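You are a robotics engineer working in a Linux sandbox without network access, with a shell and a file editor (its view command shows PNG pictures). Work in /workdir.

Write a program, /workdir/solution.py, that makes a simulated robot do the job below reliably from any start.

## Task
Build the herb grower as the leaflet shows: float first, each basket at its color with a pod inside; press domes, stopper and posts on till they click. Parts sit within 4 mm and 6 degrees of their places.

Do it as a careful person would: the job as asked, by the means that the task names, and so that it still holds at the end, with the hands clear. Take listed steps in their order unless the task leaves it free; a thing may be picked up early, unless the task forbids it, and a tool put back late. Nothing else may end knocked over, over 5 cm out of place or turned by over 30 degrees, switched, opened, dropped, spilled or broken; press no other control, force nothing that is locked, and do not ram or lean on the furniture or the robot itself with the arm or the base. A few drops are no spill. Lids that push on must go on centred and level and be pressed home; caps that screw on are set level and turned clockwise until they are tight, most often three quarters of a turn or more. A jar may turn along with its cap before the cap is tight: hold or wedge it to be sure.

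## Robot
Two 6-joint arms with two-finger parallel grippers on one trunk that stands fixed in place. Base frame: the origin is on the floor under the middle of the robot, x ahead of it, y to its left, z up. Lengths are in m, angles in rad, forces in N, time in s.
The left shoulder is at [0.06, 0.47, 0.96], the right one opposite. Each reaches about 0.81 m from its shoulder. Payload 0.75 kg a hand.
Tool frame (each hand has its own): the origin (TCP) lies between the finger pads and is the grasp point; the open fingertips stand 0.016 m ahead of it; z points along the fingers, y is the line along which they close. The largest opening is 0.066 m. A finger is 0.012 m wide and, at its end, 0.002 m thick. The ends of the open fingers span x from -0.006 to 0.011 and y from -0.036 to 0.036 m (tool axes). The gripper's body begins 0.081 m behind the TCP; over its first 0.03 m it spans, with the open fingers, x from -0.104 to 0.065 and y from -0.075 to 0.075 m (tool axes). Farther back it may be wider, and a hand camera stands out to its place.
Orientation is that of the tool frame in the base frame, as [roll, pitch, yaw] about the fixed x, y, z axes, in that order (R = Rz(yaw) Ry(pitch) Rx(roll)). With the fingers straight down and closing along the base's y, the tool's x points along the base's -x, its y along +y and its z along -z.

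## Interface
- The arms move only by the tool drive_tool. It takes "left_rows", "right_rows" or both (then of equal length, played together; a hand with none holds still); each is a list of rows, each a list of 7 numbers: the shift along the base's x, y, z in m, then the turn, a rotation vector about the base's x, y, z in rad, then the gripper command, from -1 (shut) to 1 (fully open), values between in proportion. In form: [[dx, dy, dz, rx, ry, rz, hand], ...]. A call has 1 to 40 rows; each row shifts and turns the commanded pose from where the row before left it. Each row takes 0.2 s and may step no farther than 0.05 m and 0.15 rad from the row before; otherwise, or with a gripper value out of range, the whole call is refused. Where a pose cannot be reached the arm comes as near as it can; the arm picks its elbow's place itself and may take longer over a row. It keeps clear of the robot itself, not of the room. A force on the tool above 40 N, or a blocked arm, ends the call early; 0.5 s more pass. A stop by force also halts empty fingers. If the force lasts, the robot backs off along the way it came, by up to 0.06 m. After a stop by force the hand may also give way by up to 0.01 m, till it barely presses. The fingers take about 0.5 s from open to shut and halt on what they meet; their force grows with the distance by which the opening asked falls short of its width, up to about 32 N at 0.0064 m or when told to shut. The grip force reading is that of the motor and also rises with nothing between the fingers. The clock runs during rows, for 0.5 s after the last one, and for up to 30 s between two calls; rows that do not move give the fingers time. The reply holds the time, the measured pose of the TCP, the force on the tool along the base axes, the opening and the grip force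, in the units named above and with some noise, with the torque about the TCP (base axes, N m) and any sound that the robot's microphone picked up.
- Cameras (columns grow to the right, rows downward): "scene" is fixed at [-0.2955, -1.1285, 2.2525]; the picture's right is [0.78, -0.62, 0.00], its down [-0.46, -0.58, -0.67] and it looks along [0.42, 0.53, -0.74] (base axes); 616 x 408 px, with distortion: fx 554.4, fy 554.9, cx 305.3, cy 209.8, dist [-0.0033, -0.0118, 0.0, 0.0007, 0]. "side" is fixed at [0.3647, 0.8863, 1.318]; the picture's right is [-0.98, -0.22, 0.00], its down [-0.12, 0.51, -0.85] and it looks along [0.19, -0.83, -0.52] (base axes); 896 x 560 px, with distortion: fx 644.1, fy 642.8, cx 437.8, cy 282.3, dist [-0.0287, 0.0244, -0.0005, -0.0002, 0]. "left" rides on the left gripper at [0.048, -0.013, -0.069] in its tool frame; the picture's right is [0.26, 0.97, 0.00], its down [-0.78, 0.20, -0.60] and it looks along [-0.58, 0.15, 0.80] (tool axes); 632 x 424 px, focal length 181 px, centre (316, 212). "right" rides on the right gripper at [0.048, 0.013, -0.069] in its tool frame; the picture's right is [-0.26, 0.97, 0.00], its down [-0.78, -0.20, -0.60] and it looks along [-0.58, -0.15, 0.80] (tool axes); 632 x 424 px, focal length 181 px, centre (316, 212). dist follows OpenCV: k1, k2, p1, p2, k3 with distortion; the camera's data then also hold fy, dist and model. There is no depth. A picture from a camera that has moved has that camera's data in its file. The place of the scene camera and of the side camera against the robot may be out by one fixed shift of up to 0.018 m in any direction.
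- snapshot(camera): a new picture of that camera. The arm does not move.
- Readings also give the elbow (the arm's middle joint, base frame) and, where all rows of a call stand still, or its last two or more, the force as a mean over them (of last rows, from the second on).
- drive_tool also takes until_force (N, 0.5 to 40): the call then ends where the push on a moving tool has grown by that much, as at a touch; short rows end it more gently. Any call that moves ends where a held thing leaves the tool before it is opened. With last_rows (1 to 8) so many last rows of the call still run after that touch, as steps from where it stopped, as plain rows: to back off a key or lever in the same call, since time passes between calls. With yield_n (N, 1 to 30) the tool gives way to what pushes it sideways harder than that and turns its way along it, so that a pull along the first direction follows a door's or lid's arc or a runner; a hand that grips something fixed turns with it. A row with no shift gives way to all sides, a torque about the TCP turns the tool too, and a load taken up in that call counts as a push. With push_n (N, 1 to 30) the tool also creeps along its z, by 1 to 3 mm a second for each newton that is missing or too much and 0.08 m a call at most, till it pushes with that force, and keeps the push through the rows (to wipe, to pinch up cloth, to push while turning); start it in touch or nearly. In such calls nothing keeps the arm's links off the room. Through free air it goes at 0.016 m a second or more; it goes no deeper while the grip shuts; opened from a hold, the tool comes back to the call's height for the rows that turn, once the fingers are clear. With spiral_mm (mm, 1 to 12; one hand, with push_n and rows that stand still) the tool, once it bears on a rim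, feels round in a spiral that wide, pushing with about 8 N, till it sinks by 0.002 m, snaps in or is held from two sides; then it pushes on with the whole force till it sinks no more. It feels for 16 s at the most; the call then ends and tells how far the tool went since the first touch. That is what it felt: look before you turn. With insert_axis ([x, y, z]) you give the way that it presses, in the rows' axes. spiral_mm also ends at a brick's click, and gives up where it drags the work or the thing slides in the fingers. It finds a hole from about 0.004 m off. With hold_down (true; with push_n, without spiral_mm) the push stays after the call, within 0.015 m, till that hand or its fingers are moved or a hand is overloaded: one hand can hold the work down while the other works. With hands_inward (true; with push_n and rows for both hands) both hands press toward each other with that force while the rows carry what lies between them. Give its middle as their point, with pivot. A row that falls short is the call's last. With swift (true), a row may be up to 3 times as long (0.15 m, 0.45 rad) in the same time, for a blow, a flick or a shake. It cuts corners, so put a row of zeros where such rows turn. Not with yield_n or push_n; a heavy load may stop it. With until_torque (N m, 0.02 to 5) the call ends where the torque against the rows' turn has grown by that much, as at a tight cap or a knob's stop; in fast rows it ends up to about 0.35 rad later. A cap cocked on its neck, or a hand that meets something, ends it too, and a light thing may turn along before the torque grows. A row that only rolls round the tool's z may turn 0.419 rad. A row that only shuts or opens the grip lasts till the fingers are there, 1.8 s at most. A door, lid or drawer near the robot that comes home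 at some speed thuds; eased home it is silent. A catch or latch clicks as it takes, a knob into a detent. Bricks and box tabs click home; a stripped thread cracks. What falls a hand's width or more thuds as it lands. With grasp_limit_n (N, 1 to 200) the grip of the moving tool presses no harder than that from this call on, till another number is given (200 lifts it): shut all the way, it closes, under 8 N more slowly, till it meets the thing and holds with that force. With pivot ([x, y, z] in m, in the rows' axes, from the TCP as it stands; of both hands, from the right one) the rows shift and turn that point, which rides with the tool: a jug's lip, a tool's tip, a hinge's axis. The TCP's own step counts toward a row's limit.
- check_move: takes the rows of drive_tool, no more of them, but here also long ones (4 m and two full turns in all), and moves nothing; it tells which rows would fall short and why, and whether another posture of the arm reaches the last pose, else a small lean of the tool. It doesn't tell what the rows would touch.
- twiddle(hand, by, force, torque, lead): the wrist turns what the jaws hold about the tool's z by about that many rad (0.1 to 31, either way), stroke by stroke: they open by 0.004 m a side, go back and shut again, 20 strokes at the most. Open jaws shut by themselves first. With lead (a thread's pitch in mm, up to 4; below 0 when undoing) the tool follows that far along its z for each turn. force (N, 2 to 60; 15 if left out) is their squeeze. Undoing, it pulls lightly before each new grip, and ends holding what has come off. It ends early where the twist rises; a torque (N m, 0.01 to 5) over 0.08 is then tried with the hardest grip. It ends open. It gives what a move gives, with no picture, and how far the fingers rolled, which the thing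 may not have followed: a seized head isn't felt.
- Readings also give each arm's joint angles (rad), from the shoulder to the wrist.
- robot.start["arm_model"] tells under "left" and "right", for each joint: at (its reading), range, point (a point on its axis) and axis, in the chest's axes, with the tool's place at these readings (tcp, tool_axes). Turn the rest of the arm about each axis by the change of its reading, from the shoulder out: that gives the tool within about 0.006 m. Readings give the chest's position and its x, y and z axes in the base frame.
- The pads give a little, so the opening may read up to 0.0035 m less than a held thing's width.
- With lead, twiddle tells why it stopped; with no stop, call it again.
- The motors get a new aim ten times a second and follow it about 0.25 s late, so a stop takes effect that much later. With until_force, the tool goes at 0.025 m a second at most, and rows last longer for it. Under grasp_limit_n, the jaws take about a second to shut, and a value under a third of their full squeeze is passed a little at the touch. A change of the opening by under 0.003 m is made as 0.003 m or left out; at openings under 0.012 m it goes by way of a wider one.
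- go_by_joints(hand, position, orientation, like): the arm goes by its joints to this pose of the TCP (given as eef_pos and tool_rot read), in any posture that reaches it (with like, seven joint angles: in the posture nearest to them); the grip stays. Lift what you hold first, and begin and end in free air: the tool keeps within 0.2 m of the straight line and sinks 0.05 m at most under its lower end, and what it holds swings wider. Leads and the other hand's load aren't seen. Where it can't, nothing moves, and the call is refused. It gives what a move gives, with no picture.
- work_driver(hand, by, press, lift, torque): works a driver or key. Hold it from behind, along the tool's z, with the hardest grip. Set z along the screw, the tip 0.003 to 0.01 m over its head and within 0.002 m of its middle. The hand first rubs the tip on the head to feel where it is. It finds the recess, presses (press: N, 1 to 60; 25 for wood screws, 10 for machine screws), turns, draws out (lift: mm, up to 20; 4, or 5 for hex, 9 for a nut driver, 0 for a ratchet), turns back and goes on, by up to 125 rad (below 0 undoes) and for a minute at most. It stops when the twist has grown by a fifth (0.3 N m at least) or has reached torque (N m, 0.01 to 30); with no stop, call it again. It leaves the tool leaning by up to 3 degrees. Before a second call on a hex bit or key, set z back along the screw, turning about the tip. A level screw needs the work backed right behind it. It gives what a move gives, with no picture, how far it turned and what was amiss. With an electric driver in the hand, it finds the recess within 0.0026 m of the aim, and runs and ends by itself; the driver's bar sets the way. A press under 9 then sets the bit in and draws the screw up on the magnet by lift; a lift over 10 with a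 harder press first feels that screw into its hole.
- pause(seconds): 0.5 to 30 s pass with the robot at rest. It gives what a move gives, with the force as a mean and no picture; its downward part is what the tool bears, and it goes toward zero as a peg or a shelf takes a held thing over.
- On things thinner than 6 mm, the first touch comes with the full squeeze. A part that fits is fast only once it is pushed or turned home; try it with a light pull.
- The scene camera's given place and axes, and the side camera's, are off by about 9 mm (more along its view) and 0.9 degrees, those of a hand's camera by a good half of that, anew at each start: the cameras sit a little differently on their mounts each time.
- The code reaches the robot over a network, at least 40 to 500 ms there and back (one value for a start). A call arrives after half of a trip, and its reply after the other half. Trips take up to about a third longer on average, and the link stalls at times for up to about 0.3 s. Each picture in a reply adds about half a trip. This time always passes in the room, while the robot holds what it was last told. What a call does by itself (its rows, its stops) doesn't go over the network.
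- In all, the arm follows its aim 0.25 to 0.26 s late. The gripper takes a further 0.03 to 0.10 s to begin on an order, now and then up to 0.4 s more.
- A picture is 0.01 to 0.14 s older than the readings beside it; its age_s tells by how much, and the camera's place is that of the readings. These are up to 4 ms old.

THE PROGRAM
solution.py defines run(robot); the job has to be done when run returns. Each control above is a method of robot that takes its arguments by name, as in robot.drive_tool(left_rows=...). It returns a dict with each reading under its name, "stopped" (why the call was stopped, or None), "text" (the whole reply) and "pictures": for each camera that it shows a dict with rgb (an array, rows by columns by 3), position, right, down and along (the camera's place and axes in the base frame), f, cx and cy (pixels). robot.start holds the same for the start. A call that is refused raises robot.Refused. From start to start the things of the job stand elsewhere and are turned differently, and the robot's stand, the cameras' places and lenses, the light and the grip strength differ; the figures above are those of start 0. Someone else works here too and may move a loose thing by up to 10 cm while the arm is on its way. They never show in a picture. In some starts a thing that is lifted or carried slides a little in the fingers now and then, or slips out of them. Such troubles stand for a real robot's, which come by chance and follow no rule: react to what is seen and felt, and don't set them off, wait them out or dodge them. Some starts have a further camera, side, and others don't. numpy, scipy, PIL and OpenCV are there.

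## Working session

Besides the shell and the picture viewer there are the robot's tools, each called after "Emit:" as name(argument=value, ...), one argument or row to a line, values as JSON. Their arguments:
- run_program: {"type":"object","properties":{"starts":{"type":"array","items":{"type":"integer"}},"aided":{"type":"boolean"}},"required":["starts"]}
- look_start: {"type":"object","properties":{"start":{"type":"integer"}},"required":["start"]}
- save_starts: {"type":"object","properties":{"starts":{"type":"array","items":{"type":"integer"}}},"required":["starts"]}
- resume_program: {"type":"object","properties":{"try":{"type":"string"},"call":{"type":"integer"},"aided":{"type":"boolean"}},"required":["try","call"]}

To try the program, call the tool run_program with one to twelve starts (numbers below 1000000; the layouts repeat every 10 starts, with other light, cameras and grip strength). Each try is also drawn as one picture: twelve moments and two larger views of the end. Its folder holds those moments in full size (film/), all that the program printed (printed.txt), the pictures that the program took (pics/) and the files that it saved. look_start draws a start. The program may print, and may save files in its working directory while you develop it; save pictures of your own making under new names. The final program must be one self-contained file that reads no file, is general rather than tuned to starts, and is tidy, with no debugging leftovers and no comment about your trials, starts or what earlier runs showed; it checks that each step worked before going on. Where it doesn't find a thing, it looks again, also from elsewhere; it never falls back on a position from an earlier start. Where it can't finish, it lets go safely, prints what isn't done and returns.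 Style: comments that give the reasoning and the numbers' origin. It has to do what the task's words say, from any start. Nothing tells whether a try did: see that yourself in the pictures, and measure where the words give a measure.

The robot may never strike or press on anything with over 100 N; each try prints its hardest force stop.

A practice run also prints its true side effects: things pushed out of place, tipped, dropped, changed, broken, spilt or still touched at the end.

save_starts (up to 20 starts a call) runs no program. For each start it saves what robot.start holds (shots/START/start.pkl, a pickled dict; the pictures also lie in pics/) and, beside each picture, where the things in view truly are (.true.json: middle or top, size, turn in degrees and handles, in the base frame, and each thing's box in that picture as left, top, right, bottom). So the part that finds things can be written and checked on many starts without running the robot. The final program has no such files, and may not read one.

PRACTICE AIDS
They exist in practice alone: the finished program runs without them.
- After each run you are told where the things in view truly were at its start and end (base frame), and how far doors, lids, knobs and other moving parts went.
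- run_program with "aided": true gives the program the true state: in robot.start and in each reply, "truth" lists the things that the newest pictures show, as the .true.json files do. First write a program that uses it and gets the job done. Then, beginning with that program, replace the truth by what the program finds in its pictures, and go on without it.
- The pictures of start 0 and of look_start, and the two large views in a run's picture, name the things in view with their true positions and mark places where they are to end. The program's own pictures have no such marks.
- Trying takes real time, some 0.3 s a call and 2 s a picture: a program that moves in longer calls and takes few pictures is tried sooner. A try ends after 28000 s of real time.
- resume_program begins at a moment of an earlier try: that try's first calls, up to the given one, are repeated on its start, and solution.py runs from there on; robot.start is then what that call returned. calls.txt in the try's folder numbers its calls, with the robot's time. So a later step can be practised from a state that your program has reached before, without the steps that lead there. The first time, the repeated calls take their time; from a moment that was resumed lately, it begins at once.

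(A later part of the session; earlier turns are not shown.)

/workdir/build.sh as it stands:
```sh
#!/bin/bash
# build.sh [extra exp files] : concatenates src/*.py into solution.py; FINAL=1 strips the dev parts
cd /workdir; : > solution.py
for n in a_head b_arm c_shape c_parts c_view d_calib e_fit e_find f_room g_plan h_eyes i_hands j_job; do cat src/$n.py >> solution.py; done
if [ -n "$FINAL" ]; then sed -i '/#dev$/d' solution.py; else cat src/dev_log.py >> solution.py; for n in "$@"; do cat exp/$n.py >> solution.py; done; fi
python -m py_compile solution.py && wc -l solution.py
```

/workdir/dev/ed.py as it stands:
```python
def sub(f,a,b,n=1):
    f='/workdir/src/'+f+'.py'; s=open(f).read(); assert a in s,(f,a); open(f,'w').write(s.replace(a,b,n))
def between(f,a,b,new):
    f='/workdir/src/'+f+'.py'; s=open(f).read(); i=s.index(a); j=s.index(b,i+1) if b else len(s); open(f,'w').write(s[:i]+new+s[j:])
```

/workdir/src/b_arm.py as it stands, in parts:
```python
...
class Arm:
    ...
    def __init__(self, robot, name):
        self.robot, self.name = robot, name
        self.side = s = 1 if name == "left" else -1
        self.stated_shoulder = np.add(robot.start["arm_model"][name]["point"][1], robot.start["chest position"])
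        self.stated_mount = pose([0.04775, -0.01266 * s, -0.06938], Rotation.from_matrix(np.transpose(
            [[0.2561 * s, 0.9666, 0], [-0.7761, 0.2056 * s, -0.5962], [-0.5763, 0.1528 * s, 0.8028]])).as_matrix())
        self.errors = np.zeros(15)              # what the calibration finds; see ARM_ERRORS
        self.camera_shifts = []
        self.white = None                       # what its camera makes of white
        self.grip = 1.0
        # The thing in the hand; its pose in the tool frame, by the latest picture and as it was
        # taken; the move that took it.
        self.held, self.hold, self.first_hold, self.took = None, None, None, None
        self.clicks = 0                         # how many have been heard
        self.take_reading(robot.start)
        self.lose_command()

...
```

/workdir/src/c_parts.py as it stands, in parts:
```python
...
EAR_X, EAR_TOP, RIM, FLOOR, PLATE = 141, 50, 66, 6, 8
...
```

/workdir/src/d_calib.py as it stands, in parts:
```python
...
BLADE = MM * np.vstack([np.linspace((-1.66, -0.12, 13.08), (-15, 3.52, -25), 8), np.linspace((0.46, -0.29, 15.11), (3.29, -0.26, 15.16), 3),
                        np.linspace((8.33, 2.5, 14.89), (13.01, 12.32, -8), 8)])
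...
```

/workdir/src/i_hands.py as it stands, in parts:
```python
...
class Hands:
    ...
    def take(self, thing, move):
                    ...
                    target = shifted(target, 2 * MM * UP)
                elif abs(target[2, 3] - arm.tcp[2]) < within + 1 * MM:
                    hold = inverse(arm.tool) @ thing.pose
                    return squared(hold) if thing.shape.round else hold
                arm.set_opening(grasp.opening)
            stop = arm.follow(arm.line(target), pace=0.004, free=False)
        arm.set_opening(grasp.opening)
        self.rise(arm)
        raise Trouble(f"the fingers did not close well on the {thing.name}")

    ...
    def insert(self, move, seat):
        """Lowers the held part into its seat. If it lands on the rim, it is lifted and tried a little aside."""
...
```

```bash
cd /workdir; cat > /tmp/e.py <<'E'
import sys; sys.path.insert(0,'dev')
from ed import *
sub('b_arm',"        self.camera_shifts = []\n","        self.picture, self.camera_shifts = robot.start[\"pictures\"][name], []\n")
E
python /tmp/e.py; ./build.sh; cat dev/fake2.py | head -50; (time python dev/fake2.py 20 2>&1 | tail -12 | cut -c1-200)
```

```text
2115 solution.py
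# kinematic stand-in with blind vision stubs: catches plain bugs in planning/handling. usage: fake2.py 20 21 ..
import sys,os,pickle,numpy as np,time
sys.path.insert(0,'/workdir/dev')
from fake import *
D='/tmp/f'+sys.argv[1]; os.makedirs(D,exist_ok=True); os.chdir(D)
for k in('pose','norm','UP','MM','DEG','lean_of'): globals()[k]=G[k]
def go(s):
    r=R(f'/workdir/runs/007_start{s}'); F=pickle.load(open(f'/workdir/runs/007_start{s}/found.pkl','rb')); G['_D'].clear()
    def stock(j):
        by={}
        for n,T in F: by.setdefault(n,[]).append(T)
        for n,L in dict(trough=[j.trough],deck=[j.deck],lamp=[j.lamp],float=[j.float],stopper=[j.stopper],pod=j.pods,dome=j.domes,post=j.posts,small=j.trays[:1],large=j.trays[1:],leaflet=[j.leaflet],**{c:[b] for c,b in zip(G['COLOURS'],j.baskets)}).items():
            for t,T in zip(L,by[n]):
                t.pose=T; t.pose=G['levelled'](t); j.room.things.append(t)
        j.room.table=np.mean([t.pose[2,3] for t in j.trays]); j.room.work=[j.trough]
        t=j.stopper; on=j.room.distance((t.middle*[1,1,0]+(j.room.table+.004)*UP)[None],[t],False)[0]<0
        t.pose=t.shape.resting(t.middle*[1,1,0]+(j.room.table+.008*on)*UP,*((np.pi/2,np.arctan2(t.pose[1,2],t.pose[0,2])) if s in(25,26) else ()))
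        if j.lamp.pose[:3,0]@j.deck.pose[:3,0]<0: j.lamp.pose=j.lamp.pose@pose(R=G['turn'](2,np.pi))
        for a in j.arms: a.white=np.zeros(3); j.hands.rise(a,max(1.04-a.tcp[2],.005))
    G['Job'].take_stock=stock
    G['fit']=lambda t,*a,**k:1.; G['likeness']=lambda *a:.5; G['guesses']=lambda *a:[]
    take=G.setdefault('_take',G['Hands'].take)
    def take2(h,t,m): r.w=m.grasp.width or .03; return take(h,t,m)
    G['Hands'].take=take2
    drive=r.drive_tool
    def d2(**kw):
        o=drive(**kw)
        for h in r.a:
            if o[h+'_grip_width']<1e-4: o[h+'_grip_width']=r.w
        o['text']='heard: snap' if np.random.rand()<.15 else ''; return o
    r.drive_tool=d2; G['note']=lambda *a:0
    t=time.time(); G['run'](r); print(s,'sim',round(r.t),'cpu',round(time.time()-t)); os.system(f"grep -v '!' out.txt > out{s}.txt; grep -E 'TROUBLE|pull|improv' out{s}.txt")
for s in sys.argv[1:]: go(int(s))
  File "/workdir/solution.py", line 1186, in look_at
    shown = np.array([len(self.in_sight(arm, T[k], thing)) for k in best])
                          ~~~~~~~~~~~~~^^^^^^^^^^^^^^^^^^
  File "/workdir/solution.py", line 1174, in in_sight
    return arm.imagine(T).edges(thing, others)[0]
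           ~~~~~~~~~~~^^^
  File "/workdir/solution.py", line 251, in imagine
    return View(self, self.picture, self.ik(T) - self.errors[:6])
  File "/workdir/solution.py", line 640, in __init__
    self.rgb = np.ascontiguousarray(picture["rgb"][..., :3])
                                    ~~~~~~~^^^^^^^
KeyError: 'rgb'
real	0m0.515s
user	0m0.672s
sys	0m0.046s
```

```bash
cd /workdir; sed -i "s|    def stock(j):|    for p in r.start['pictures'].values(): p['rgb']=np.zeros((424,632,3),np.uint8)\n    def stock(j):|" dev/fake2.py; (time python dev/fake2.py 20 2>&1 | tail -12 | cut -c1-200) & (python dev/fake2.py 25 2>&1 | tail -12 | cut -c1-200); wait
```

```text
14 pull? worst 9.56 0.26 [-80.  -0.   0.   0.   0.  15.]
43 pull? worst 0.26 0.26 [-0. -0.  0.  0.  0.  0.]
25 sim 1928 cpu 35
15 pull? worst inf 0.87 [-60.  60.   0.   0.   0.   0.]
42 pull? worst 0.87 0.87 [-0. -0.  0.  0.  0.  0.]
632 improvise yellow basket [22.  6. -3. 13. 17. 41. 46. 51.] 5.0
1577 TROUBLE the dome does not click
20 sim 2004 cpu 39
real	0m39.171s
user	0m38.267s
sys	0m0.651s
```

Emit:
run_program(
  starts=[40,41,42,43,44,45,46,47,48,49,50,51],
  aided=true,
)

```text
start 40: the program ran to its end; ended at 2156 s after 1001 calls; force stops 0; side effects: none; picture: runs/010_start40/film.png
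truly, at the start (base frame, m): stoneware trough middle [0.559, 0.074, 0.773], turned 27.0 degrees; level float middle [0.561, -0.13, 0.79], turned -98.0 degrees; planting deck middle [0.571, 0.437, 0.761], turned 0.0 degrees; green seed basket middle [0.665, -0.387, 0.769], turned -19.0 degrees; peat pod middle [0.457, -0.257, 0.771], turned -90.0 degrees; purple seed basket middle [0.457, -0.327, 0.781], turned -90.0 degrees; peat pod middle [0.533, -0.257, 0.771], turned -90.0 degrees; yellow seed basket middle [0.769, -0.345, 0.758], turned -129.0 degrees; peat pod middle [0.581, -0.26, 0.771], turned 80.0 degrees; red seed basket middle [0.533, -0.327, 0.781], turned -90.0 degrees; peat pod middle [0.685, -0.257, 0.771], turned -90.0 degrees; lamp bar middle [0.571, 0.33, 0.768], turned 0.0 degrees; humidity dome middle [0.457, -0.19, 0.764], turned -90.0 degrees; humidity dome middle [0.533, -0.19, 0.764], turned -90.0 degrees; humidity dome middle [0.609, -0.19, 0.764], turned -90.0 degrees; humidity dome middle [0.719, -0.176, 0.764], turned 108.0 degrees
truly, at the end (base frame, m): stoneware trough middle [0.499, 0.131, 0.773], turned 26.0 degrees; level float middle [0.582, 0.195, 0.79], turned -146.0 degrees; planting deck middle [0.499, 0.131, 0.807], turned 26.0 degrees; green seed basket middle [0.407, 0.094, 0.801], turned -165.0 degrees; peat pod middle [0.407, 0.094, 0.8], turned 158.0 degrees; purple seed basket middle [0.453, 0.117, 0.801], turned 142.0 degrees; peat pod middle [0.454, 0.117, 0.8], turned 177.0 degrees; yellow seed basket middle [0.499, 0.141, 0.801], turned 70.0 degrees; peat pod middle [0.5, 0.141, 0.8], turned -70.0 degrees; red seed basket middle [0.546, 0.163, 0.801], turned -129.0 degrees; peat pod middle [0.547, 0.163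, 0.8], turned -154.0 degrees; lamp bar middle [0.498, 0.131, 0.938], turned 27.0 degrees; humidity dome middle [0.407, 0.094, 0.834], turned -115.0 degrees; humidity dome middle [0.453, 0.117, 0.834], turned 4.0 degrees; humidity dome middle [0.499, 0.141, 0.834], turned -161.0 degrees; humidity dome middle [0.546, 0.163, 0.834], turned 39.0 degrees
solution.py:1690: RuntimeWarning: invalid value encountered in arccos
  say('down', gap(arm.tool, target) * 1000, 'tilt', np.degrees(np.arccos(-target[2, 2])))  #dev

start 41: the program ran to its end; ended at 2316 s after 1173 calls; force stops 1, the hardest at 40 N; side effects: none; picture: runs/010_start41/film.png
truly, at the start (base frame, m): stoneware trough middle [0.497, 0.064, 0.773], turned -37.0 degrees; level float middle [0.62, -0.147, 0.79], turned 109.0 degrees; planting deck middle [0.571, 0.437, 0.761], turned 0.0 degrees; green seed basket middle [0.609, -0.347, 0.781], turned -90.0 degrees; peat pod middle [0.412, -0.271, 0.771], turned -2.0 degrees; purple seed basket middle [0.457, -0.347, 0.781], turned -90.0 degrees; peat pod middle [0.496, -0.291, 0.771], turned -178.0 degrees; yellow seed basket middle [0.685, -0.347, 0.781], turned -90.0 degrees; peat pod middle [0.609, -0.277, 0.771], turned -90.0 degrees; red seed basket middle [0.533, -0.347, 0.781], turned -90.0 degrees; peat pod middle [0.724, -0.28, 0.771], turned 167.0 degrees; lamp bar middle [0.571, 0.33, 0.768], turned 0.0 degrees; humidity dome middle [0.457, -0.21, 0.764], turned -90.0 degrees; humidity dome middle [0.533, -0.21, 0.764], turned -90.0 degrees; humidity dome middle [0.609, -0.21, 0.764], turned -90.0 degrees; humidity dome middle [0.685, -0.21, 0.764], turned -90.0 degrees
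truly, at the end (base frame, m): stoneware trough middle [0.479, 0.106, 0.773], turned 21.0 degrees; level float middle [0.566, 0.162, 0.79], turned 91.0 degrees; planting deck middle [0.479, 0.105, 0.807], turned 21.0 degrees; green seed basket middle [0.384, 0.077, 0.801], turned -56.0 degrees; peat pod middle [0.384, 0.076, 0.8], turned 36.0 degrees; purple seed basket middle [0.432, 0.095, 0.801], turned 145.0 degrees; peat pod middle [0.433, 0.094, 0.8], turned 24.0 degrees; yellow seed basket middle [0.481, 0.114, 0.801], turned 119.0 degrees; peat pod middle [0.481, 0.114, 0.8], turned 180.0 degrees; red seed basket middle [0.53, 0.132, 0.801], turned 124.0 degrees; peat pod middle [0.531, 0.132, 0.8], turned -167.0 degrees; lamp bar middle [0.479, 0.106, 0.938], turned 21.0 degrees; humidity dome middle [0.384, 0.077, 0.834], turned -57.0 degrees; humidity dome middle [0.432, 0.095, 0.834], turned -105.0 degrees; humidity dome middle [0.481, 0.114, 0.834], turned 110.0 degrees; humidity dome middle [0.53, 0.132, 0.834], turned -101.0 degrees

start 42: the program ran to its end; ended at 306 s after 113 calls; force stops 0; side effects: none; picture: runs/010_start42/film.png
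truly, at the start (base frame, m): stoneware trough middle [0.572, 0.001, 0.773], turned -133.0 degrees; level float middle [0.649, -0.194, 0.79], turned 100.0 degrees; planting deck middle [0.623, 0.39, 0.761], turned 1.0 degrees; green seed basket middle [0.659, -0.397, 0.781], turned -90.0 degrees; peat pod middle [0.535, -0.359, 0.772], turned -82.0 degrees; purple seed basket middle [0.419, -0.379, 0.754], turned 96.0 degrees; peat pod middle [0.583, -0.327, 0.771], turned -90.0 degrees; yellow seed basket middle [0.735, -0.397, 0.781], turned -90.0 degrees; peat pod middle [0.627, -0.319, 0.771], turned -7.0 degrees; red seed basket middle [0.583, -0.397, 0.781], turned -90.0 degrees; peat pod middle [0.761, -0.341, 0.771], turned 155.0 degrees; lamp bar middle [0.625, 0.283, 0.768], turned 1.0 degrees; humidity dome middle [0.501, -0.282, 0.764], turned 17.0 degrees; humidity dome middle [0.583, -0.26, 0.764], turned -90.0 degrees; humidity dome middle [0.659, -0.26, 0.764], turned -90.0 degrees; humidity dome middle [0.736, -0.283, 0.764], turned -160.0 degrees
truly, at the end (base frame, m): stoneware trough middle [0.495, 0.001, 0.773], turned -109.0 degrees; level float middle [0.651, -0.191, 0.79], turned 97.0 degrees; planting deck middle [0.623, 0.39, 0.761], turned 1.0 degrees; green seed basket middle [0.659, -0.397, 0.781], turned -90.0 degrees; peat pod middle [0.535, -0.359, 0.772], turned -82.0 degrees; purple seed basket middle [0.419, -0.379, 0.754], turned 96.0 degrees; peat pod middle [0.583, -0.327, 0.771], turned -90.0 degrees; yellow seed basket middle [0.735, -0.397, 0.781], turned -90.0 degrees; peat pod middle [0.627, -0.319, 0.771], turned -7.0 degrees; red seed basket middle [0.583, -0.397, 0.781], turned -90.0 degrees; peat pod middle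 [0.761, -0.341, 0.771], turned 155.0 degrees; lamp bar middle [0.625, 0.283, 0.768], turned 1.0 degrees; humidity dome middle [0.501, -0.282, 0.764], turned 17.0 degrees; humidity dome middle [0.583, -0.26, 0.764], turned -90.0 degrees; humidity dome middle [0.659, -0.26, 0.764], turned -90.0 degrees; humidity dome middle [0.736, -0.283, 0.764], turned -160.0 degrees
Stopped because the trough is not where it was. Not done: float, deck, green basket, purple basket, yellow basket, red basket, pod in the green basket, pod in the purple basket, pod in the yellow basket, pod in the red basket, dome on the green basket, dome on the purple basket, dome on the yellow basket, dome on the red basket, stopper, post, post, lamp bar.

start 43: the program ran to its end; ended at 1490 s after 954 calls; force stops 0; side effects: none; picture: runs/010_start43/film.png
truly, at the start (base frame, m): stoneware trough middle [0.491, 0.167, 0.773], turned -140.0 degrees; level float middle [0.612, -0.057, 0.79], turned -86.0 degrees; planting deck middle [0.521, 0.537, 0.761], turned 0.0 degrees; green seed basket middle [0.587, -0.251, 0.781], turned -86.0 degrees; peat pod middle [0.385, -0.19, 0.771], turned 175.0 degrees; purple seed basket middle [0.436, -0.261, 0.781], turned -86.0 degrees; peat pod middle [0.452, -0.134, 0.771], turned -7.0 degrees; yellow seed basket middle [0.663, -0.245, 0.781], turned -86.0 degrees; peat pod middle [0.582, -0.181, 0.771], turned -86.0 degrees; red seed basket middle [0.511, -0.256, 0.781], turned -86.0 degrees; peat pod middle [0.658, -0.176, 0.771], turned -86.0 degrees; lamp bar middle [0.521, 0.43, 0.768], turned 0.0 degrees; humidity dome middle [0.38, -0.122, 0.764], turned -41.0 degrees; humidity dome middle [0.502, -0.119,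 0.764], turned -86.0 degrees; humidity dome middle [0.559, -0.093, 0.764], turned 167.0 degrees; humidity dome middle [0.653, -0.109, 0.764], turned -86.0 degrees
truly, at the end (base frame, m): stoneware trough middle [0.491, 0.167, 0.773], turned -140.0 degrees; level float middle [0.427, 0.084, 0.79], turned -49.0 degrees; planting deck middle [0.492, 0.166, 0.807], turned -140.0 degrees; green seed basket middle [0.587, -0.251, 0.781], turned -86.0 degrees; peat pod middle [0.385, -0.19, 0.771], turned 175.0 degrees; purple seed basket middle [0.436, -0.261, 0.781], turned -86.0 degrees; peat pod middle [0.452, -0.134, 0.771], turned -7.0 degrees; yellow seed basket middle [0.663, -0.245, 0.781], turned -86.0 degrees; peat pod middle [0.582, -0.181, 0.771], turned -86.0 degrees; red seed basket middle [0.511, -0.256, 0.781], turned -86.0 degrees; peat pod middle [0.658, -0.176, 0.771], turned -86.0 degrees; lamp bar middle [0.521, 0.43, 0.768], turned 0.0 degrees; humidity dome middle [0.38, -0.122, 0.764], turned -41.0 degrees; humidity dome middle [0.502, -0.119, 0.764], turned -86.0 degrees; humidity dome middle [0.559, -0.093, 0.764], turned 167.0 degrees; humidity dome middle [0.653, -0.109, 0.764], turned -86.0 degrees
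solution.py:1690: RuntimeWarning: invalid value encountered in arccos
  say('down', gap(arm.tool, target) * 1000, 'tilt', np.degrees(np.arccos(-target[2, 2])))  #dev
Stopped because the deck does not go in. Not done: deck, green basket, purple basket, yellow basket, red basket, pod in the green basket, pod in the purple basket, pod in the yellow basket, pod in the red basket, dome on the green basket, dome on the purple basket, dome on the yellow basket, dome on the red basket, stopper, post, post, lamp bar.

start 44: the program ran to its end; ended at 762 s after 328 calls; force stops 0; side effects: none; picture: runs/010_start44/film.png
truly, at the start (base frame, m): stoneware trough middle [0.538, 0.169, 0.773], turned -151.0 degrees; level float middle [0.591, -0.038, 0.79], turned -111.0 degrees; planting deck middle [0.571, 0.537, 0.761], turned 0.0 degrees; green seed basket middle [0.609, -0.247, 0.781], turned -90.0 degrees; peat pod middle [0.422, -0.195, 0.771], turned 45.0 degrees; purple seed basket middle [0.457, -0.247, 0.781], turned -90.0 degrees; peat pod middle [0.533, -0.177, 0.771], turned -90.0 degrees; yellow seed basket middle [0.78, -0.281, 0.757], turned -113.0 degrees; peat pod middle [0.585, -0.188, 0.771], turned -7.0 degrees; red seed basket middle [0.533, -0.247, 0.781], turned -90.0 degrees; peat pod middle [0.685, -0.177, 0.771], turned -90.0 degrees; lamp bar middle [0.571, 0.43, 0.768], turned 0.0 degrees; humidity dome middle [0.4, -0.114, 0.762], turned -161.0 degrees; humidity dome middle [0.553, -0.092, 0.764], turned 6.0 degrees; humidity dome middle [0.609, -0.11, 0.764], turned -90.0 degrees; humidity dome middle [0.685, -0.11, 0.764], turned -90.0 degrees
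truly, at the end (base frame, m): stoneware trough middle [0.538, 0.169, 0.773], turned -151.0 degrees; level float middle [0.459, 0.099, 0.79], turned -82.0 degrees; planting deck middle [0.538, 0.169, 0.807], turned -151.0 degrees; green seed basket middle [0.63, 0.21, 0.801], turned -140.0 degrees; peat pod middle [0.422, -0.195, 0.771], turned 45.0 degrees; purple seed basket middle [0.585, 0.185, 0.801], turned -154.0 degrees; peat pod middle [0.533, -0.177, 0.771], turned -90.0 degrees; yellow seed basket middle [0.773, -0.115, 0.758], turned 140.0 degrees; peat pod middle [0.585, -0.188, 0.771], turned -7.0 degrees; red seed basket middle [0.494, 0.134, 0.801], turned -49.0 degrees; peat pod middle [0.685, -0.177, 0.771], turned -90.0 degrees; lamp bar middle [0.571, 0.43, 0.768], turned 0.0 degrees; humidity dome middle [0.4, -0.113, 0.762], turned -161.0 degrees; humidity dome middle [0.553, -0.092, 0.764], turned 6.0 degrees; humidity dome middle [0.609, -0.11, 0.764], turned -90.0 degrees; humidity dome middle [0.685, -0.11, 0.764], turned -90.0 degrees
solution.py:1690: RuntimeWarning: invalid value encountered in arccos
  say('down', gap(arm.tool, target) * 1000, 'tilt', np.degrees(np.arccos(-target[2, 2])))  #dev
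Stopped because no hand can get at the yellow basket. Not done: yellow basket, pod in the green basket, pod in the purple basket, pod in the yellow basket, pod in the red basket, dome on the green basket, dome on the purple basket, dome on the yellow basket, dome on the red basket, stopper, post, post, lamp bar.

start 45: the program ran to its end; ended at 1178 s after 612 calls; force stops 0; side effects: none; picture: runs/010_start45/film.png
truly, at the start (base frame, m): stoneware trough middle [0.591, 0.194, 0.773], turned -157.0 degrees; level float middle [0.65, -0.059, 0.79], turned -90.0 degrees; planting deck middle [0.571, 0.537, 0.761], turned 0.0 degrees; green seed basket middle [0.613, -0.251, 0.781], turned -90.0 degrees; peat pod middle [0.488, -0.181, 0.771], turned 48.0 degrees; purple seed basket middle [0.461, -0.252, 0.781], turned -90.0 degrees; peat pod middle [0.537, -0.182, 0.771], turned -90.0 degrees; yellow seed basket middle [0.689, -0.251, 0.781], turned -90.0 degrees; peat pod middle [0.613, -0.181, 0.771], turned -90.0 degrees; red seed basket middle [0.537, -0.252, 0.781], turned -90.0 degrees; peat pod middle [0.689, -0.181, 0.771], turned -90.0 degrees; lamp bar middle [0.571, 0.43, 0.768], turned 0.0 degrees; humidity dome middle [0.427, -0.083, 0.764], turned -67.0 degrees; humidity dome middle [0.536, -0.115, 0.764], turned -90.0 degrees; humidity dome middle [0.612, -0.114, 0.764], turned -90.0 degrees; humidity dome middle [0.688, -0.114, 0.764], turned -90.0 degrees
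truly, at the end (base frame, m): stoneware trough middle [0.525, 0.211, 0.773], turned -140.0 degrees; level float middle [0.46, 0.128, 0.79], turned -50.0 degrees; planting deck middle [0.585, 0.538, 0.761], turned 2.0 degrees; green seed basket middle [0.613, -0.251, 0.781], turned -90.0 degrees; peat pod middle [0.488, -0.181, 0.771], turned 48.0 degrees; purple seed basket middle [0.461, -0.252, 0.781], turned -90.0 degrees; peat pod middle [0.537, -0.182, 0.771], turned -90.0 degrees; yellow seed basket middle [0.689, -0.251, 0.781], turned -90.0 degrees; peat pod middle [0.613, -0.181, 0.771], turned -90.0 degrees; red seed basket middle [0.537, -0.252, 0.781], turned -90.0 degrees; peat pod middle [0.689, -0.181, 0.771], turned -90.0 degrees; lamp bar middle [0.577, 0.43, 0.768], turned -1.0 degrees; humidity dome middle [0.427, -0.083, 0.764], turned -67.0 degrees; humidity dome middle [0.536, -0.115, 0.764], turned -90.0 degrees; humidity dome middle [0.612, -0.114, 0.764], turned -90.0 degrees; humidity dome middle [0.688, -0.114, 0.764], turned -90.0 degrees
Stopped because the deck does not go in. Not done: deck, green basket, purple basket, yellow basket, red basket, pod in the green basket, pod in the purple basket, pod in the yellow basket, pod in the red basket, dome on the green basket, dome on the purple basket, dome on the yellow basket, dome on the red basket, stopper, post, post, lamp bar.

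start 46: the program ran to its end; ended at 2294 s after 1056 calls; force stops 3, the hardest at 65 N; side effects: none; picture: runs/010_start46/film.png
truly, at the start (base frame, m): stoneware trough middle [0.551, 0.208, 0.773], turned -132.0 degrees; level float middle [0.558, -0.005, 0.79], turned 153.0 degrees; planting deck middle [0.52, 0.589, 0.761], turned 4.0 degrees; green seed basket middle [0.563, -0.203, 0.781], turned -89.0 degrees; peat pod middle [0.383, -0.147, 0.771], turned 168.0 degrees; purple seed basket middle [0.411, -0.205, 0.781], turned -89.0 degrees; peat pod middle [0.486, -0.134, 0.771], turned -89.0 degrees; yellow seed basket middle [0.639, -0.202, 0.781], turned -89.0 degrees; peat pod middle [0.562, -0.133, 0.771], turned -89.0 degrees; red seed basket middle [0.487, -0.204, 0.781], turned -89.0 degrees; peat pod middle [0.638, -0.132, 0.771], turned -89.0 degrees; lamp bar middle [0.528, 0.482, 0.768], turned 4.0 degrees; humidity dome middle [0.38, -0.08, 0.764], turned -129.0 degrees; humidity dome middle [0.485, -0.067, 0.764], turned -89.0 degrees; humidity dome middle [0.561, -0.066, 0.764], turned -89.0 degrees; humidity dome middle [0.653, -0.034, 0.764], turned 32.0 degrees
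truly, at the end (base frame, m): stoneware trough middle [0.551, 0.208, 0.773], turned -132.0 degrees; level float middle [0.499, 0.116, 0.79], turned -156.0 degrees; planting deck middle [0.551, 0.208, 0.807], turned -132.0 degrees; green seed basket middle [0.624, 0.276, 0.801], turned 149.0 degrees; peat pod middle [0.625, 0.276, 0.8], turned 32.0 degrees; purple seed basket middle [0.589, 0.237, 0.801], turned -27.0 degrees; peat pod middle [0.59, 0.237, 0.8], turned 13.0 degrees; yellow seed basket middle [0.555, 0.199, 0.801], turned -26.0 degrees; peat pod middle [0.554, 0.199, 0.8], turned 131.0 degrees; red seed basket middle [0.52, 0.161, 0.801], turned -26.0 degrees; peat pod middle [0.519, 0.162, 0.8], turned -105.0 degrees; lamp bar middle [0.552, 0.206, 0.938], turned -131.0 degrees; humidity dome middle [0.624, 0.276, 0.834], turned -51.0 degrees; humidity dome middle [0.589, 0.237, 0.834], turned -48.0 degrees; humidity dome middle [0.555, 0.199, 0.834], turned -43.0 degrees; humidity dome middle [0.52, 0.161, 0.834], turned 70.0 degrees
The stopper sits in its place, but no click was heard.

start 47: the program ran to its end; ended at 1810 s after 906 calls; force stops 2, the hardest at 52 N; side effects: grower deck is still touched; picture: runs/010_start47/film.png
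truly, at the start (base frame, m): stoneware trough middle [0.502, 0.202, 0.773], turned -26.0 degrees; level float middle [0.562, 0.067, 0.753], turned 27.0 degrees; planting deck middle [0.522, 0.588, 0.761], turned 1.0 degrees; green seed basket middle [0.559, -0.202, 0.781], turned -90.0 degrees; peat pod middle [0.409, -0.056, 0.771], turned 96.0 degrees; purple seed basket middle [0.407, -0.201, 0.781], turned -90.0 degrees; peat pod middle [0.457, -0.122, 0.771], turned 44.0 degrees; yellow seed basket middle [0.727, -0.263, 0.757], turned -116.0 degrees; peat pod middle [0.511, -0.125, 0.771], turned -130.0 degrees; red seed basket middle [0.483, -0.202, 0.781], turned -90.0 degrees; peat pod middle [0.668, -0.141, 0.771], turned -116.0 degrees; lamp bar middle [0.525, 0.481, 0.768], turned 1.0 degrees; humidity dome middle [0.349, -0.073, 0.762], turned -15.0 degrees; humidity dome middle [0.484, -0.065, 0.764], turned -90.0 degrees; humidity dome middle [0.56, -0.065, 0.764], turned -90.0 degrees; humidity dome middle [0.661, -0.036, 0.764], turned -170.0 degrees
truly, at the end (base frame, m): stoneware trough middle [0.502, 0.201, 0.773], turned -26.0 degrees; level float middle [0.604, 0.176, 0.79], turned -49.0 degrees; planting deck middle [0.55, 0.585, 0.902], turned 2.0 degrees; green seed basket middle [0.559, -0.202, 0.781], turned -90.0 degrees; peat pod middle [0.409, -0.056, 0.771], turned 96.0 degrees; purple seed basket middle [0.407, -0.201, 0.781], turned -90.0 degrees; peat pod middle [0.457, -0.122, 0.771], turned 44.0 degrees; yellow seed basket middle [0.727, -0.263, 0.757], turned -116.0 degrees; peat pod middle [0.511, -0.125, 0.771], turned -130.0 degrees; red seed basket middle [0.483, -0.202, 0.781], turned -90.0 degrees; peat pod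 middle [0.668, -0.141, 0.771], turned -116.0 degrees; lamp bar middle [0.517, 0.552, 0.768], turned -12.0 degrees; humidity dome middle [0.349, -0.073, 0.762], turned -15.0 degrees; humidity dome middle [0.484, -0.065, 0.764], turned -90.0 degrees; humidity dome middle [0.56, -0.065, 0.764], turned -90.0 degrees; humidity dome middle [0.661, -0.036, 0.764], turned -170.0 degrees
Stopped because the left arm was stopped on its way (stopped in row 30 (left hand): the force on the tool passed its limit at 48 N (the readings are from after the stop); the commanded pose is now the measured one). Not done: deck, green basket, purple basket, yellow basket, red basket, pod in the green basket, pod in the purple basket, pod in the yellow basket, pod in the red basket, dome on the green basket, dome on the purple basket, dome on the yellow basket, dome on the red basket, stopper, post, post, lamp bar.
The left hand stays where it is: the left arm was stopped on its way (stopped in row 4 (left hand): the force on the tool passed its limit at 52 N (the readings are from after the stop); the commanded pose is now the measured one).

start 48: the program ran to its end; ended at 2251 s after 923 calls; force stops 0; side effects: none; picture: runs/010_start48/film.png
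truly, at the start (base frame, m): stoneware trough middle [0.55, 0.199, 0.773], turned -175.0 degrees; level float middle [0.564, 0.014, 0.79], turned -10.0 degrees; planting deck middle [0.521, 0.587, 0.761], turned 0.0 degrees; green seed basket middle [0.559, -0.197, 0.781], turned -90.0 degrees; peat pod middle [0.407, -0.127, 0.771], turned -90.0 degrees; purple seed basket middle [0.407, -0.197, 0.781], turned -90.0 degrees; peat pod middle [0.516, -0.128, 0.771], turned -79.0 degrees; yellow seed basket middle [0.685, -0.279, 0.758], turned 5.0 degrees; peat pod middle [0.559, -0.127, 0.771], turned -90.0 degrees; red seed basket middle [0.483, -0.197, 0.781], turned -90.0 degrees; peat pod middle [0.626, -0.154, 0.771], turned 151.0 degrees; lamp bar middle [0.521, 0.48, 0.768], turned 0.0 degrees; humidity dome middle [0.393, -0.064, 0.764], turned 32.0 degrees; humidity dome middle [0.483, -0.06, 0.764], turned -90.0 degrees; humidity dome middle [0.559, -0.06, 0.764], turned -90.0 degrees; humidity dome middle [0.634, -0.08, 0.764], turned 18.0 degrees
truly, at the end (base frame, m): stoneware trough middle [0.55, 0.199, 0.773], turned -175.0 degrees; level float middle [0.45, 0.168, 0.79], turned 40.0 degrees; planting deck middle [0.55, 0.199, 0.807], turned -174.0 degrees; green seed basket middle [0.652, 0.2, 0.801], turned 176.0 degrees; peat pod middle [0.652, 0.199, 0.8], turned 124.0 degrees; purple seed basket middle [0.6, 0.195, 0.801], turned 120.0 degrees; peat pod middle [0.6, 0.195, 0.8], turned 179.0 degrees; yellow seed basket middle [0.548, 0.19, 0.801], turned 51.0 degrees; peat pod middle [0.548, 0.191, 0.8], turned -127.0 degrees; red seed basket middle [0.496, 0.184, 0.801], turned -71.0 degrees; peat pod middle [0.496, 0.185, 0.8],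 turned 42.0 degrees; lamp bar middle [0.55, 0.198, 0.938], turned -175.0 degrees; humidity dome middle [0.652, 0.2, 0.834], turned 81.0 degrees; humidity dome middle [0.6, 0.195, 0.834], turned -54.0 degrees; humidity dome middle [0.548, 0.19, 0.834], turned -83.0 degrees; humidity dome middle [0.496, 0.184, 0.834], turned 42.0 degrees
solution.py:1690: RuntimeWarning: invalid value encountered in arccos
  say('down', gap(arm.tool, target) * 1000, 'tilt', np.degrees(np.arccos(-target[2, 2])))  #dev

start 49: the program ran to its end; ended at 2843 s after 1584 calls; force stops 1, the hardest at 40 N; side effects: none; picture: runs/010_start49/film.png
truly, at the start (base frame, m): stoneware trough middle [0.489, 0.088, 0.773], turned 44.0 degrees; level float middle [0.581, -0.145, 0.79], turned -80.0 degrees; planting deck middle [0.571, 0.437, 0.761], turned 0.0 degrees; green seed basket middle [0.602, -0.355, 0.781], turned -91.0 degrees; peat pod middle [0.451, -0.282, 0.771], turned -91.0 degrees; purple seed basket middle [0.45, -0.352, 0.781], turned -91.0 degrees; peat pod middle [0.527, -0.283, 0.771], turned -91.0 degrees; yellow seed basket middle [0.756, -0.324, 0.758], turned 139.0 degrees; peat pod middle [0.603, -0.285, 0.771], turned -91.0 degrees; red seed basket middle [0.526, -0.353, 0.781], turned -91.0 degrees; peat pod middle [0.714, -0.306, 0.771], turned 128.0 degrees; lamp bar middle [0.571, 0.33, 0.768], turned 0.0 degrees; humidity dome middle [0.467, -0.226, 0.764], turned 161.0 degrees; humidity dome middle [0.529, -0.216, 0.764], turned -91.0 degrees; humidity dome middle [0.605, -0.218, 0.764], turned -91.0 degrees; humidity dome middle [0.681, -0.219, 0.764], turned -91.0 degrees
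truly, at the end (base frame, m): stoneware trough middle [0.474, 0.117, 0.773], turned 46.0 degrees; level float middle [0.53, 0.206, 0.79], turned -45.0 degrees; planting deck middle [0.474, 0.118, 0.807], turned 46.0 degrees; green seed basket middle [0.399, 0.051, 0.801], turned -68.0 degrees; peat pod middle [0.4, 0.05, 0.8], turned -61.0 degrees; purple seed basket middle [0.435, 0.088, 0.801], turned 43.0 degrees; peat pod middle [0.435, 0.088, 0.8], turned 39.0 degrees; yellow seed basket middle [0.471, 0.126, 0.801], turned 1.0 degrees; peat pod middle [0.472, 0.125, 0.8], turned -26.0 degrees; red seed basket middle [0.508, 0.163, 0.801], turned 27.0 degrees; peat pod middle [0.509, 0.163, 0.8], turned 104.0 degrees; lamp bar middle [0.573, 0.333, 0.768], turned -2.0 degrees; humidity dome middle [0.399, 0.051, 0.834], turned 179.0 degrees; humidity dome middle [0.436, 0.082, 0.84], turned 95.0 degrees; humidity dome middle [0.471, 0.126, 0.834], turned 175.0 degrees; humidity dome middle [0.508, 0.163, 0.834], turned -128.0 degrees
The dome on the purple basket sits in its place, but no click was heard.
Stopped because the lamp bar does not go in. Not done: lamp bar.

start 50: the program ran to its end; ended at 2965 s after 1168 calls; force stops 0; side effects: none; picture: runs/010_start50/film.png
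truly, at the start (base frame, m): stoneware trough middle [0.559, 0.074, 0.773], turned 27.0 degrees; level float middle [0.561, -0.13, 0.79], turned -98.0 degrees; planting deck middle [0.571, 0.437, 0.761], turned 0.0 degrees; green seed basket middle [0.665, -0.387, 0.769], turned -19.0 degrees; peat pod middle [0.457, -0.257, 0.771], turned -90.0 degrees; purple seed basket middle [0.457, -0.327, 0.781], turned -90.0 degrees; peat pod middle [0.533, -0.257, 0.771], turned -90.0 degrees; yellow seed basket middle [0.769, -0.345, 0.758], turned -129.0 degrees; peat pod middle [0.581, -0.26, 0.771], turned 80.0 degrees; red seed basket middle [0.533, -0.327, 0.781], turned -90.0 degrees; peat pod middle [0.685, -0.257, 0.771], turned -90.0 degrees; lamp bar middle [0.571, 0.33, 0.768], turned 0.0 degrees; humidity dome middle [0.457, -0.19, 0.764], turned -90.0 degrees; humidity dome middle [0.533, -0.19, 0.764], turned -90.0 degrees; humidity dome middle [0.609, -0.19, 0.764], turned -90.0 degrees; humidity dome middle [0.719, -0.176, 0.764], turned 108.0 degrees
truly, at the end (base frame, m): stoneware trough middle [0.502, 0.115, 0.773], turned 26.0 degrees; level float middle [0.585, 0.18, 0.79], turned 174.0 degrees; planting deck middle [0.502, 0.115, 0.807], turned 27.0 degrees; green seed basket middle [0.409, 0.077, 0.801], turned 30.0 degrees; peat pod middle [0.41, 0.077, 0.8], turned 142.0 degrees; purple seed basket middle [0.456, 0.101, 0.801], turned 131.0 degrees; peat pod middle [0.455, 0.102, 0.8], turned -109.0 degrees; yellow seed basket middle [0.503, 0.124, 0.801], turned -110.0 degrees; peat pod middle [0.503, 0.125, 0.8], turned -29.0 degrees; red seed basket middle [0.549, 0.147, 0.801], turned -172.0 degrees; peat pod middle [0.548, 0.147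, 0.8], turned -83.0 degrees; lamp bar middle [0.571, 0.33, 0.768], turned 0.0 degrees; humidity dome middle [0.409, 0.077, 0.834], turned 173.0 degrees; humidity dome middle [0.456, 0.101, 0.834], turned 114.0 degrees; humidity dome middle [0.503, 0.124, 0.834], turned 163.0 degrees; humidity dome middle [0.549, 0.147, 0.834], turned -103.0 degrees
solution.py:1690: RuntimeWarning: invalid value encountered in arccos
  say('down', gap(arm.tool, target) * 1000, 'tilt', np.degrees(np.arccos(-target[2, 2])))  #dev
Stopped because the lamp bar does not get to its place. Not done: lamp bar.

start 51: the program ran to its end; ended at 2179 s after 943 calls; force stops 0; side effects: none; picture: runs/010_start51/film.png
truly, at the start (base frame, m): stoneware trough middle [0.497, 0.064, 0.773], turned -37.0 degrees; level float middle [0.62, -0.147, 0.79], turned 109.0 degrees; planting deck middle [0.571, 0.437, 0.761], turned 0.0 degrees; green seed basket middle [0.609, -0.347, 0.781], turned -90.0 degrees; peat pod middle [0.412, -0.271, 0.771], turned -2.0 degrees; purple seed basket middle [0.457, -0.347, 0.781], turned -90.0 degrees; peat pod middle [0.496, -0.291, 0.771], turned -178.0 degrees; yellow seed basket middle [0.685, -0.347, 0.781], turned -90.0 degrees; peat pod middle [0.609, -0.277, 0.771], turned -90.0 degrees; red seed basket middle [0.533, -0.347, 0.781], turned -90.0 degrees; peat pod middle [0.724, -0.28, 0.771], turned 167.0 degrees; lamp bar middle [0.571, 0.33, 0.768], turned 0.0 degrees; humidity dome middle [0.457, -0.21, 0.764], turned -90.0 degrees; humidity dome middle [0.533, -0.21, 0.764], turned -90.0 degrees; humidity dome middle [0.609, -0.21, 0.764], turned -90.0 degrees; humidity dome middle [0.685, -0.21, 0.764], turned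 -90.0 degrees
truly, at the end (base frame, m): stoneware trough middle [0.471, 0.076, 0.773], turned -2.0 degrees; level float middle [0.574, 0.095, 0.79], turned 94.0 degrees; planting deck middle [0.472, 0.077, 0.807], turned -2.0 degrees; green seed basket middle [0.373, 0.089, 0.801], turned -51.0 degrees; peat pod middle [0.373, 0.089, 0.8], turned 110.0 degrees; purple seed basket middle [0.424, 0.087, 0.801], turned 90.0 degrees; peat pod middle [0.425, 0.087, 0.8], turned 29.0 degrees; yellow seed basket middle [0.476, 0.084, 0.801], turned 125.0 degrees; peat pod middle [0.476, 0.084, 0.8], turned 164.0 degrees; red seed basket middle [0.528, 0.083, 0.801], turned 59.0 degrees; peat pod middle [0.528, 0.082, 0.8], turned -114.0 degrees; lamp bar middle [0.47, 0.079, 0.938], turned -1.0 degrees; humidity dome middle [0.373, 0.089, 0.834], turned 32.0 degrees; humidity dome middle [0.424, 0.087, 0.834], turned -155.0 degrees; humidity dome middle [0.476, 0.084, 0.834], turned -106.0 degrees; humidity dome middle [0.528, 0.083, 0.834], turned 22.0 degrees
solution.py:1690: RuntimeWarning: invalid value encountered in arccos
  say('down', gap(arm.tool, target) * 1000, 'tilt', np.degrees(np.arccos(-target[2, 2])))  #dev
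```

View /workdir/runs/010_start40/film.png

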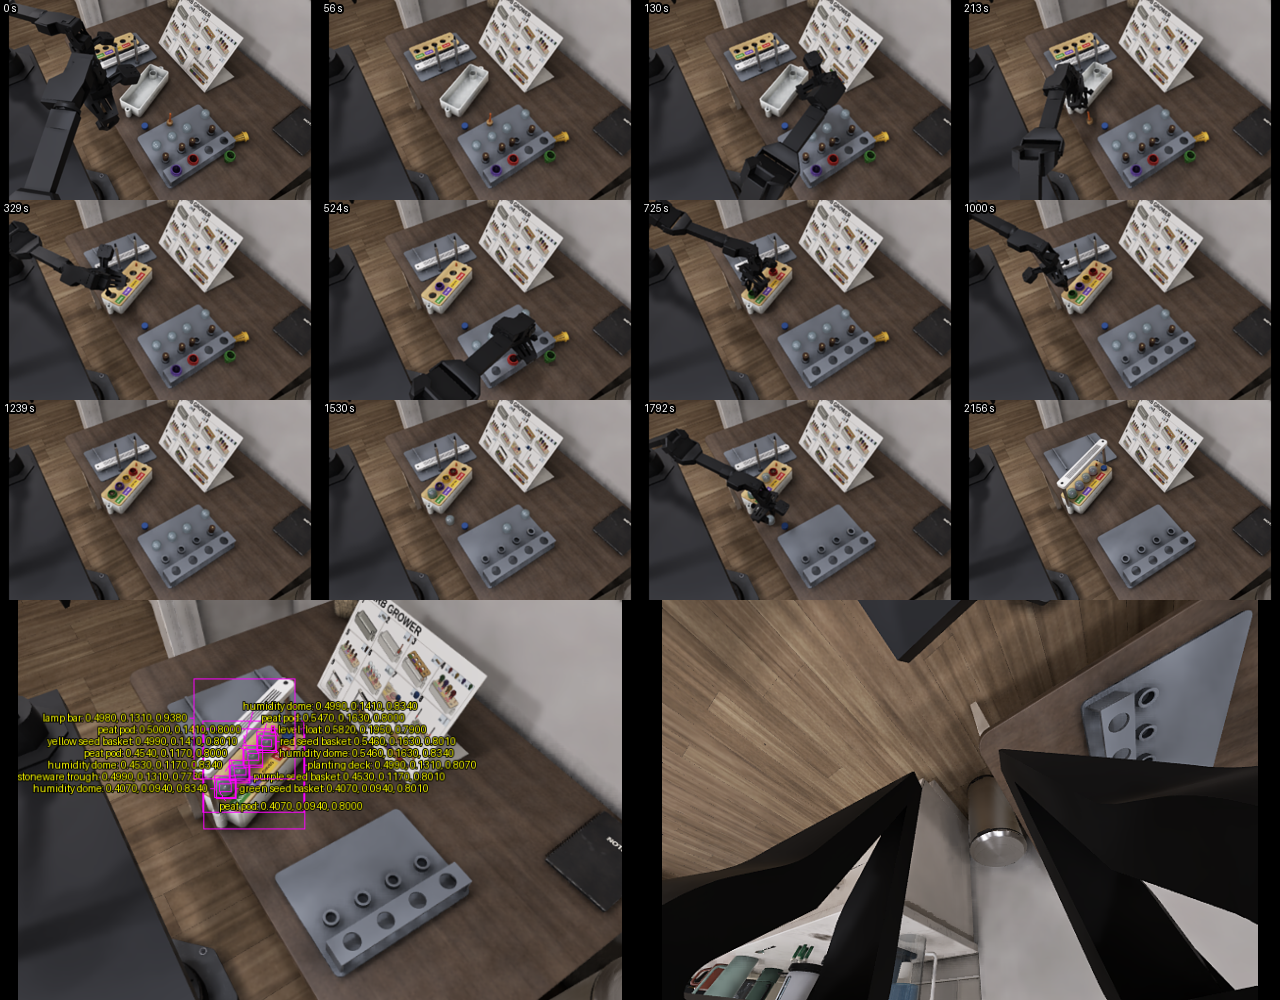

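```bash
cd /workdir; for s in 40 41 42 43 44 45 46 47 48 49 50 51; do echo "== $s: $(grep -E 'TROUBLE|thud|left the|limit' runs/010_start$s/out.txt | sed 's/TROUBLE//; s/the fingers did not close well on the/close/; s/is not where it was/moved/' | cut -c1-70 | tr '\n' ';' | cut -c1-700)"; done
```

```text
== 40: 437  close purple basket;
== 41: 265  the trough moved;1556  the dome does not click;1599  close dome;1646  close dome;1709    ! 846 stopped in row 4 (left hand): the force on the tool pass;1720  the dome does not click;
== 42: 157  no hand reaches the trough;189  the trough moved;212  the trough moved;235  the trough moved;258  the trough moved;281  the trough moved;
== 43: 561  the deck does not go in;768  the deck does not go in;966  the deck does not go in;1012  the trough moved;1237  the deck does not go in;1486  the deck does not go in;
== 44: 729    ! 311 stopped in row 7 (right hand): the held thing left the to;729  the yellow basket has slipped out;755  no hand can get at the yellow basket;755  no hand can get at the yellow basket;755  no hand can get at the yellow basket;755  no hand can get at the yellow basket;755  no hand can get at the yellow basket;
== 45: 463  the trough moved;537  the trough moved;607  the trough moved;686  the trough moved;959  the deck does not go in;1173  the deck does not go in;
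== 46: 741  the green basket moved;756  the green basket moved;1936  the stopper does not click;1952  the stopper does not click;1994    ! 914 stopped in row 5 (left hand): the force on the tool pass;1997  close post;2047    ! 936 stopped in row 4 (left hand): the force on the tool pass;2051  close post;2070    ! 946 stopped in row 5 (left hand): the force on the tool pass;2074  close post;2111  no arm can take the post to its place;
== 47: 547  the deck does not go in;790  the deck does not go in;1047  the deck does not go in;1301  the deck does not go in;1573  the deck does not go in;1807    ! 904 stopped in row 30 (left hand): the force on the tool pas;1807  the left arm was stopped on its way (stopped in row 30 (left han;1810    ! 906 stopped in row 4 (left hand): the force on the tool pass;
== 48: 1552  the dome moved;1592  the dome moved;1606  the dome moved;1620  the dome moved;
== 49: 147  the trough moved;653  close yellow basket;1333    ! 646 stopped in row 3 (left hand): the force on the tool pass;1342  the dome does not click;1361  the dome does not click;2052  the lamp bar does not go in;2206  the lamp bar does not go in;2365  the lamp bar does not go in;2517  the lamp bar does not go in;2677  the lamp bar does not go in;2839  the lamp bar does not go in;
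== 50: 2959  the lamp bar does not get to its place;2959  the lamp bar does not get to its place;2959  the lamp bar does not get to its place;2959  the lamp bar does not get to its place;2959  the lamp bar does not get to its place;2959  the lamp bar does not get to its place;
== 51: 654  close red basket;
```

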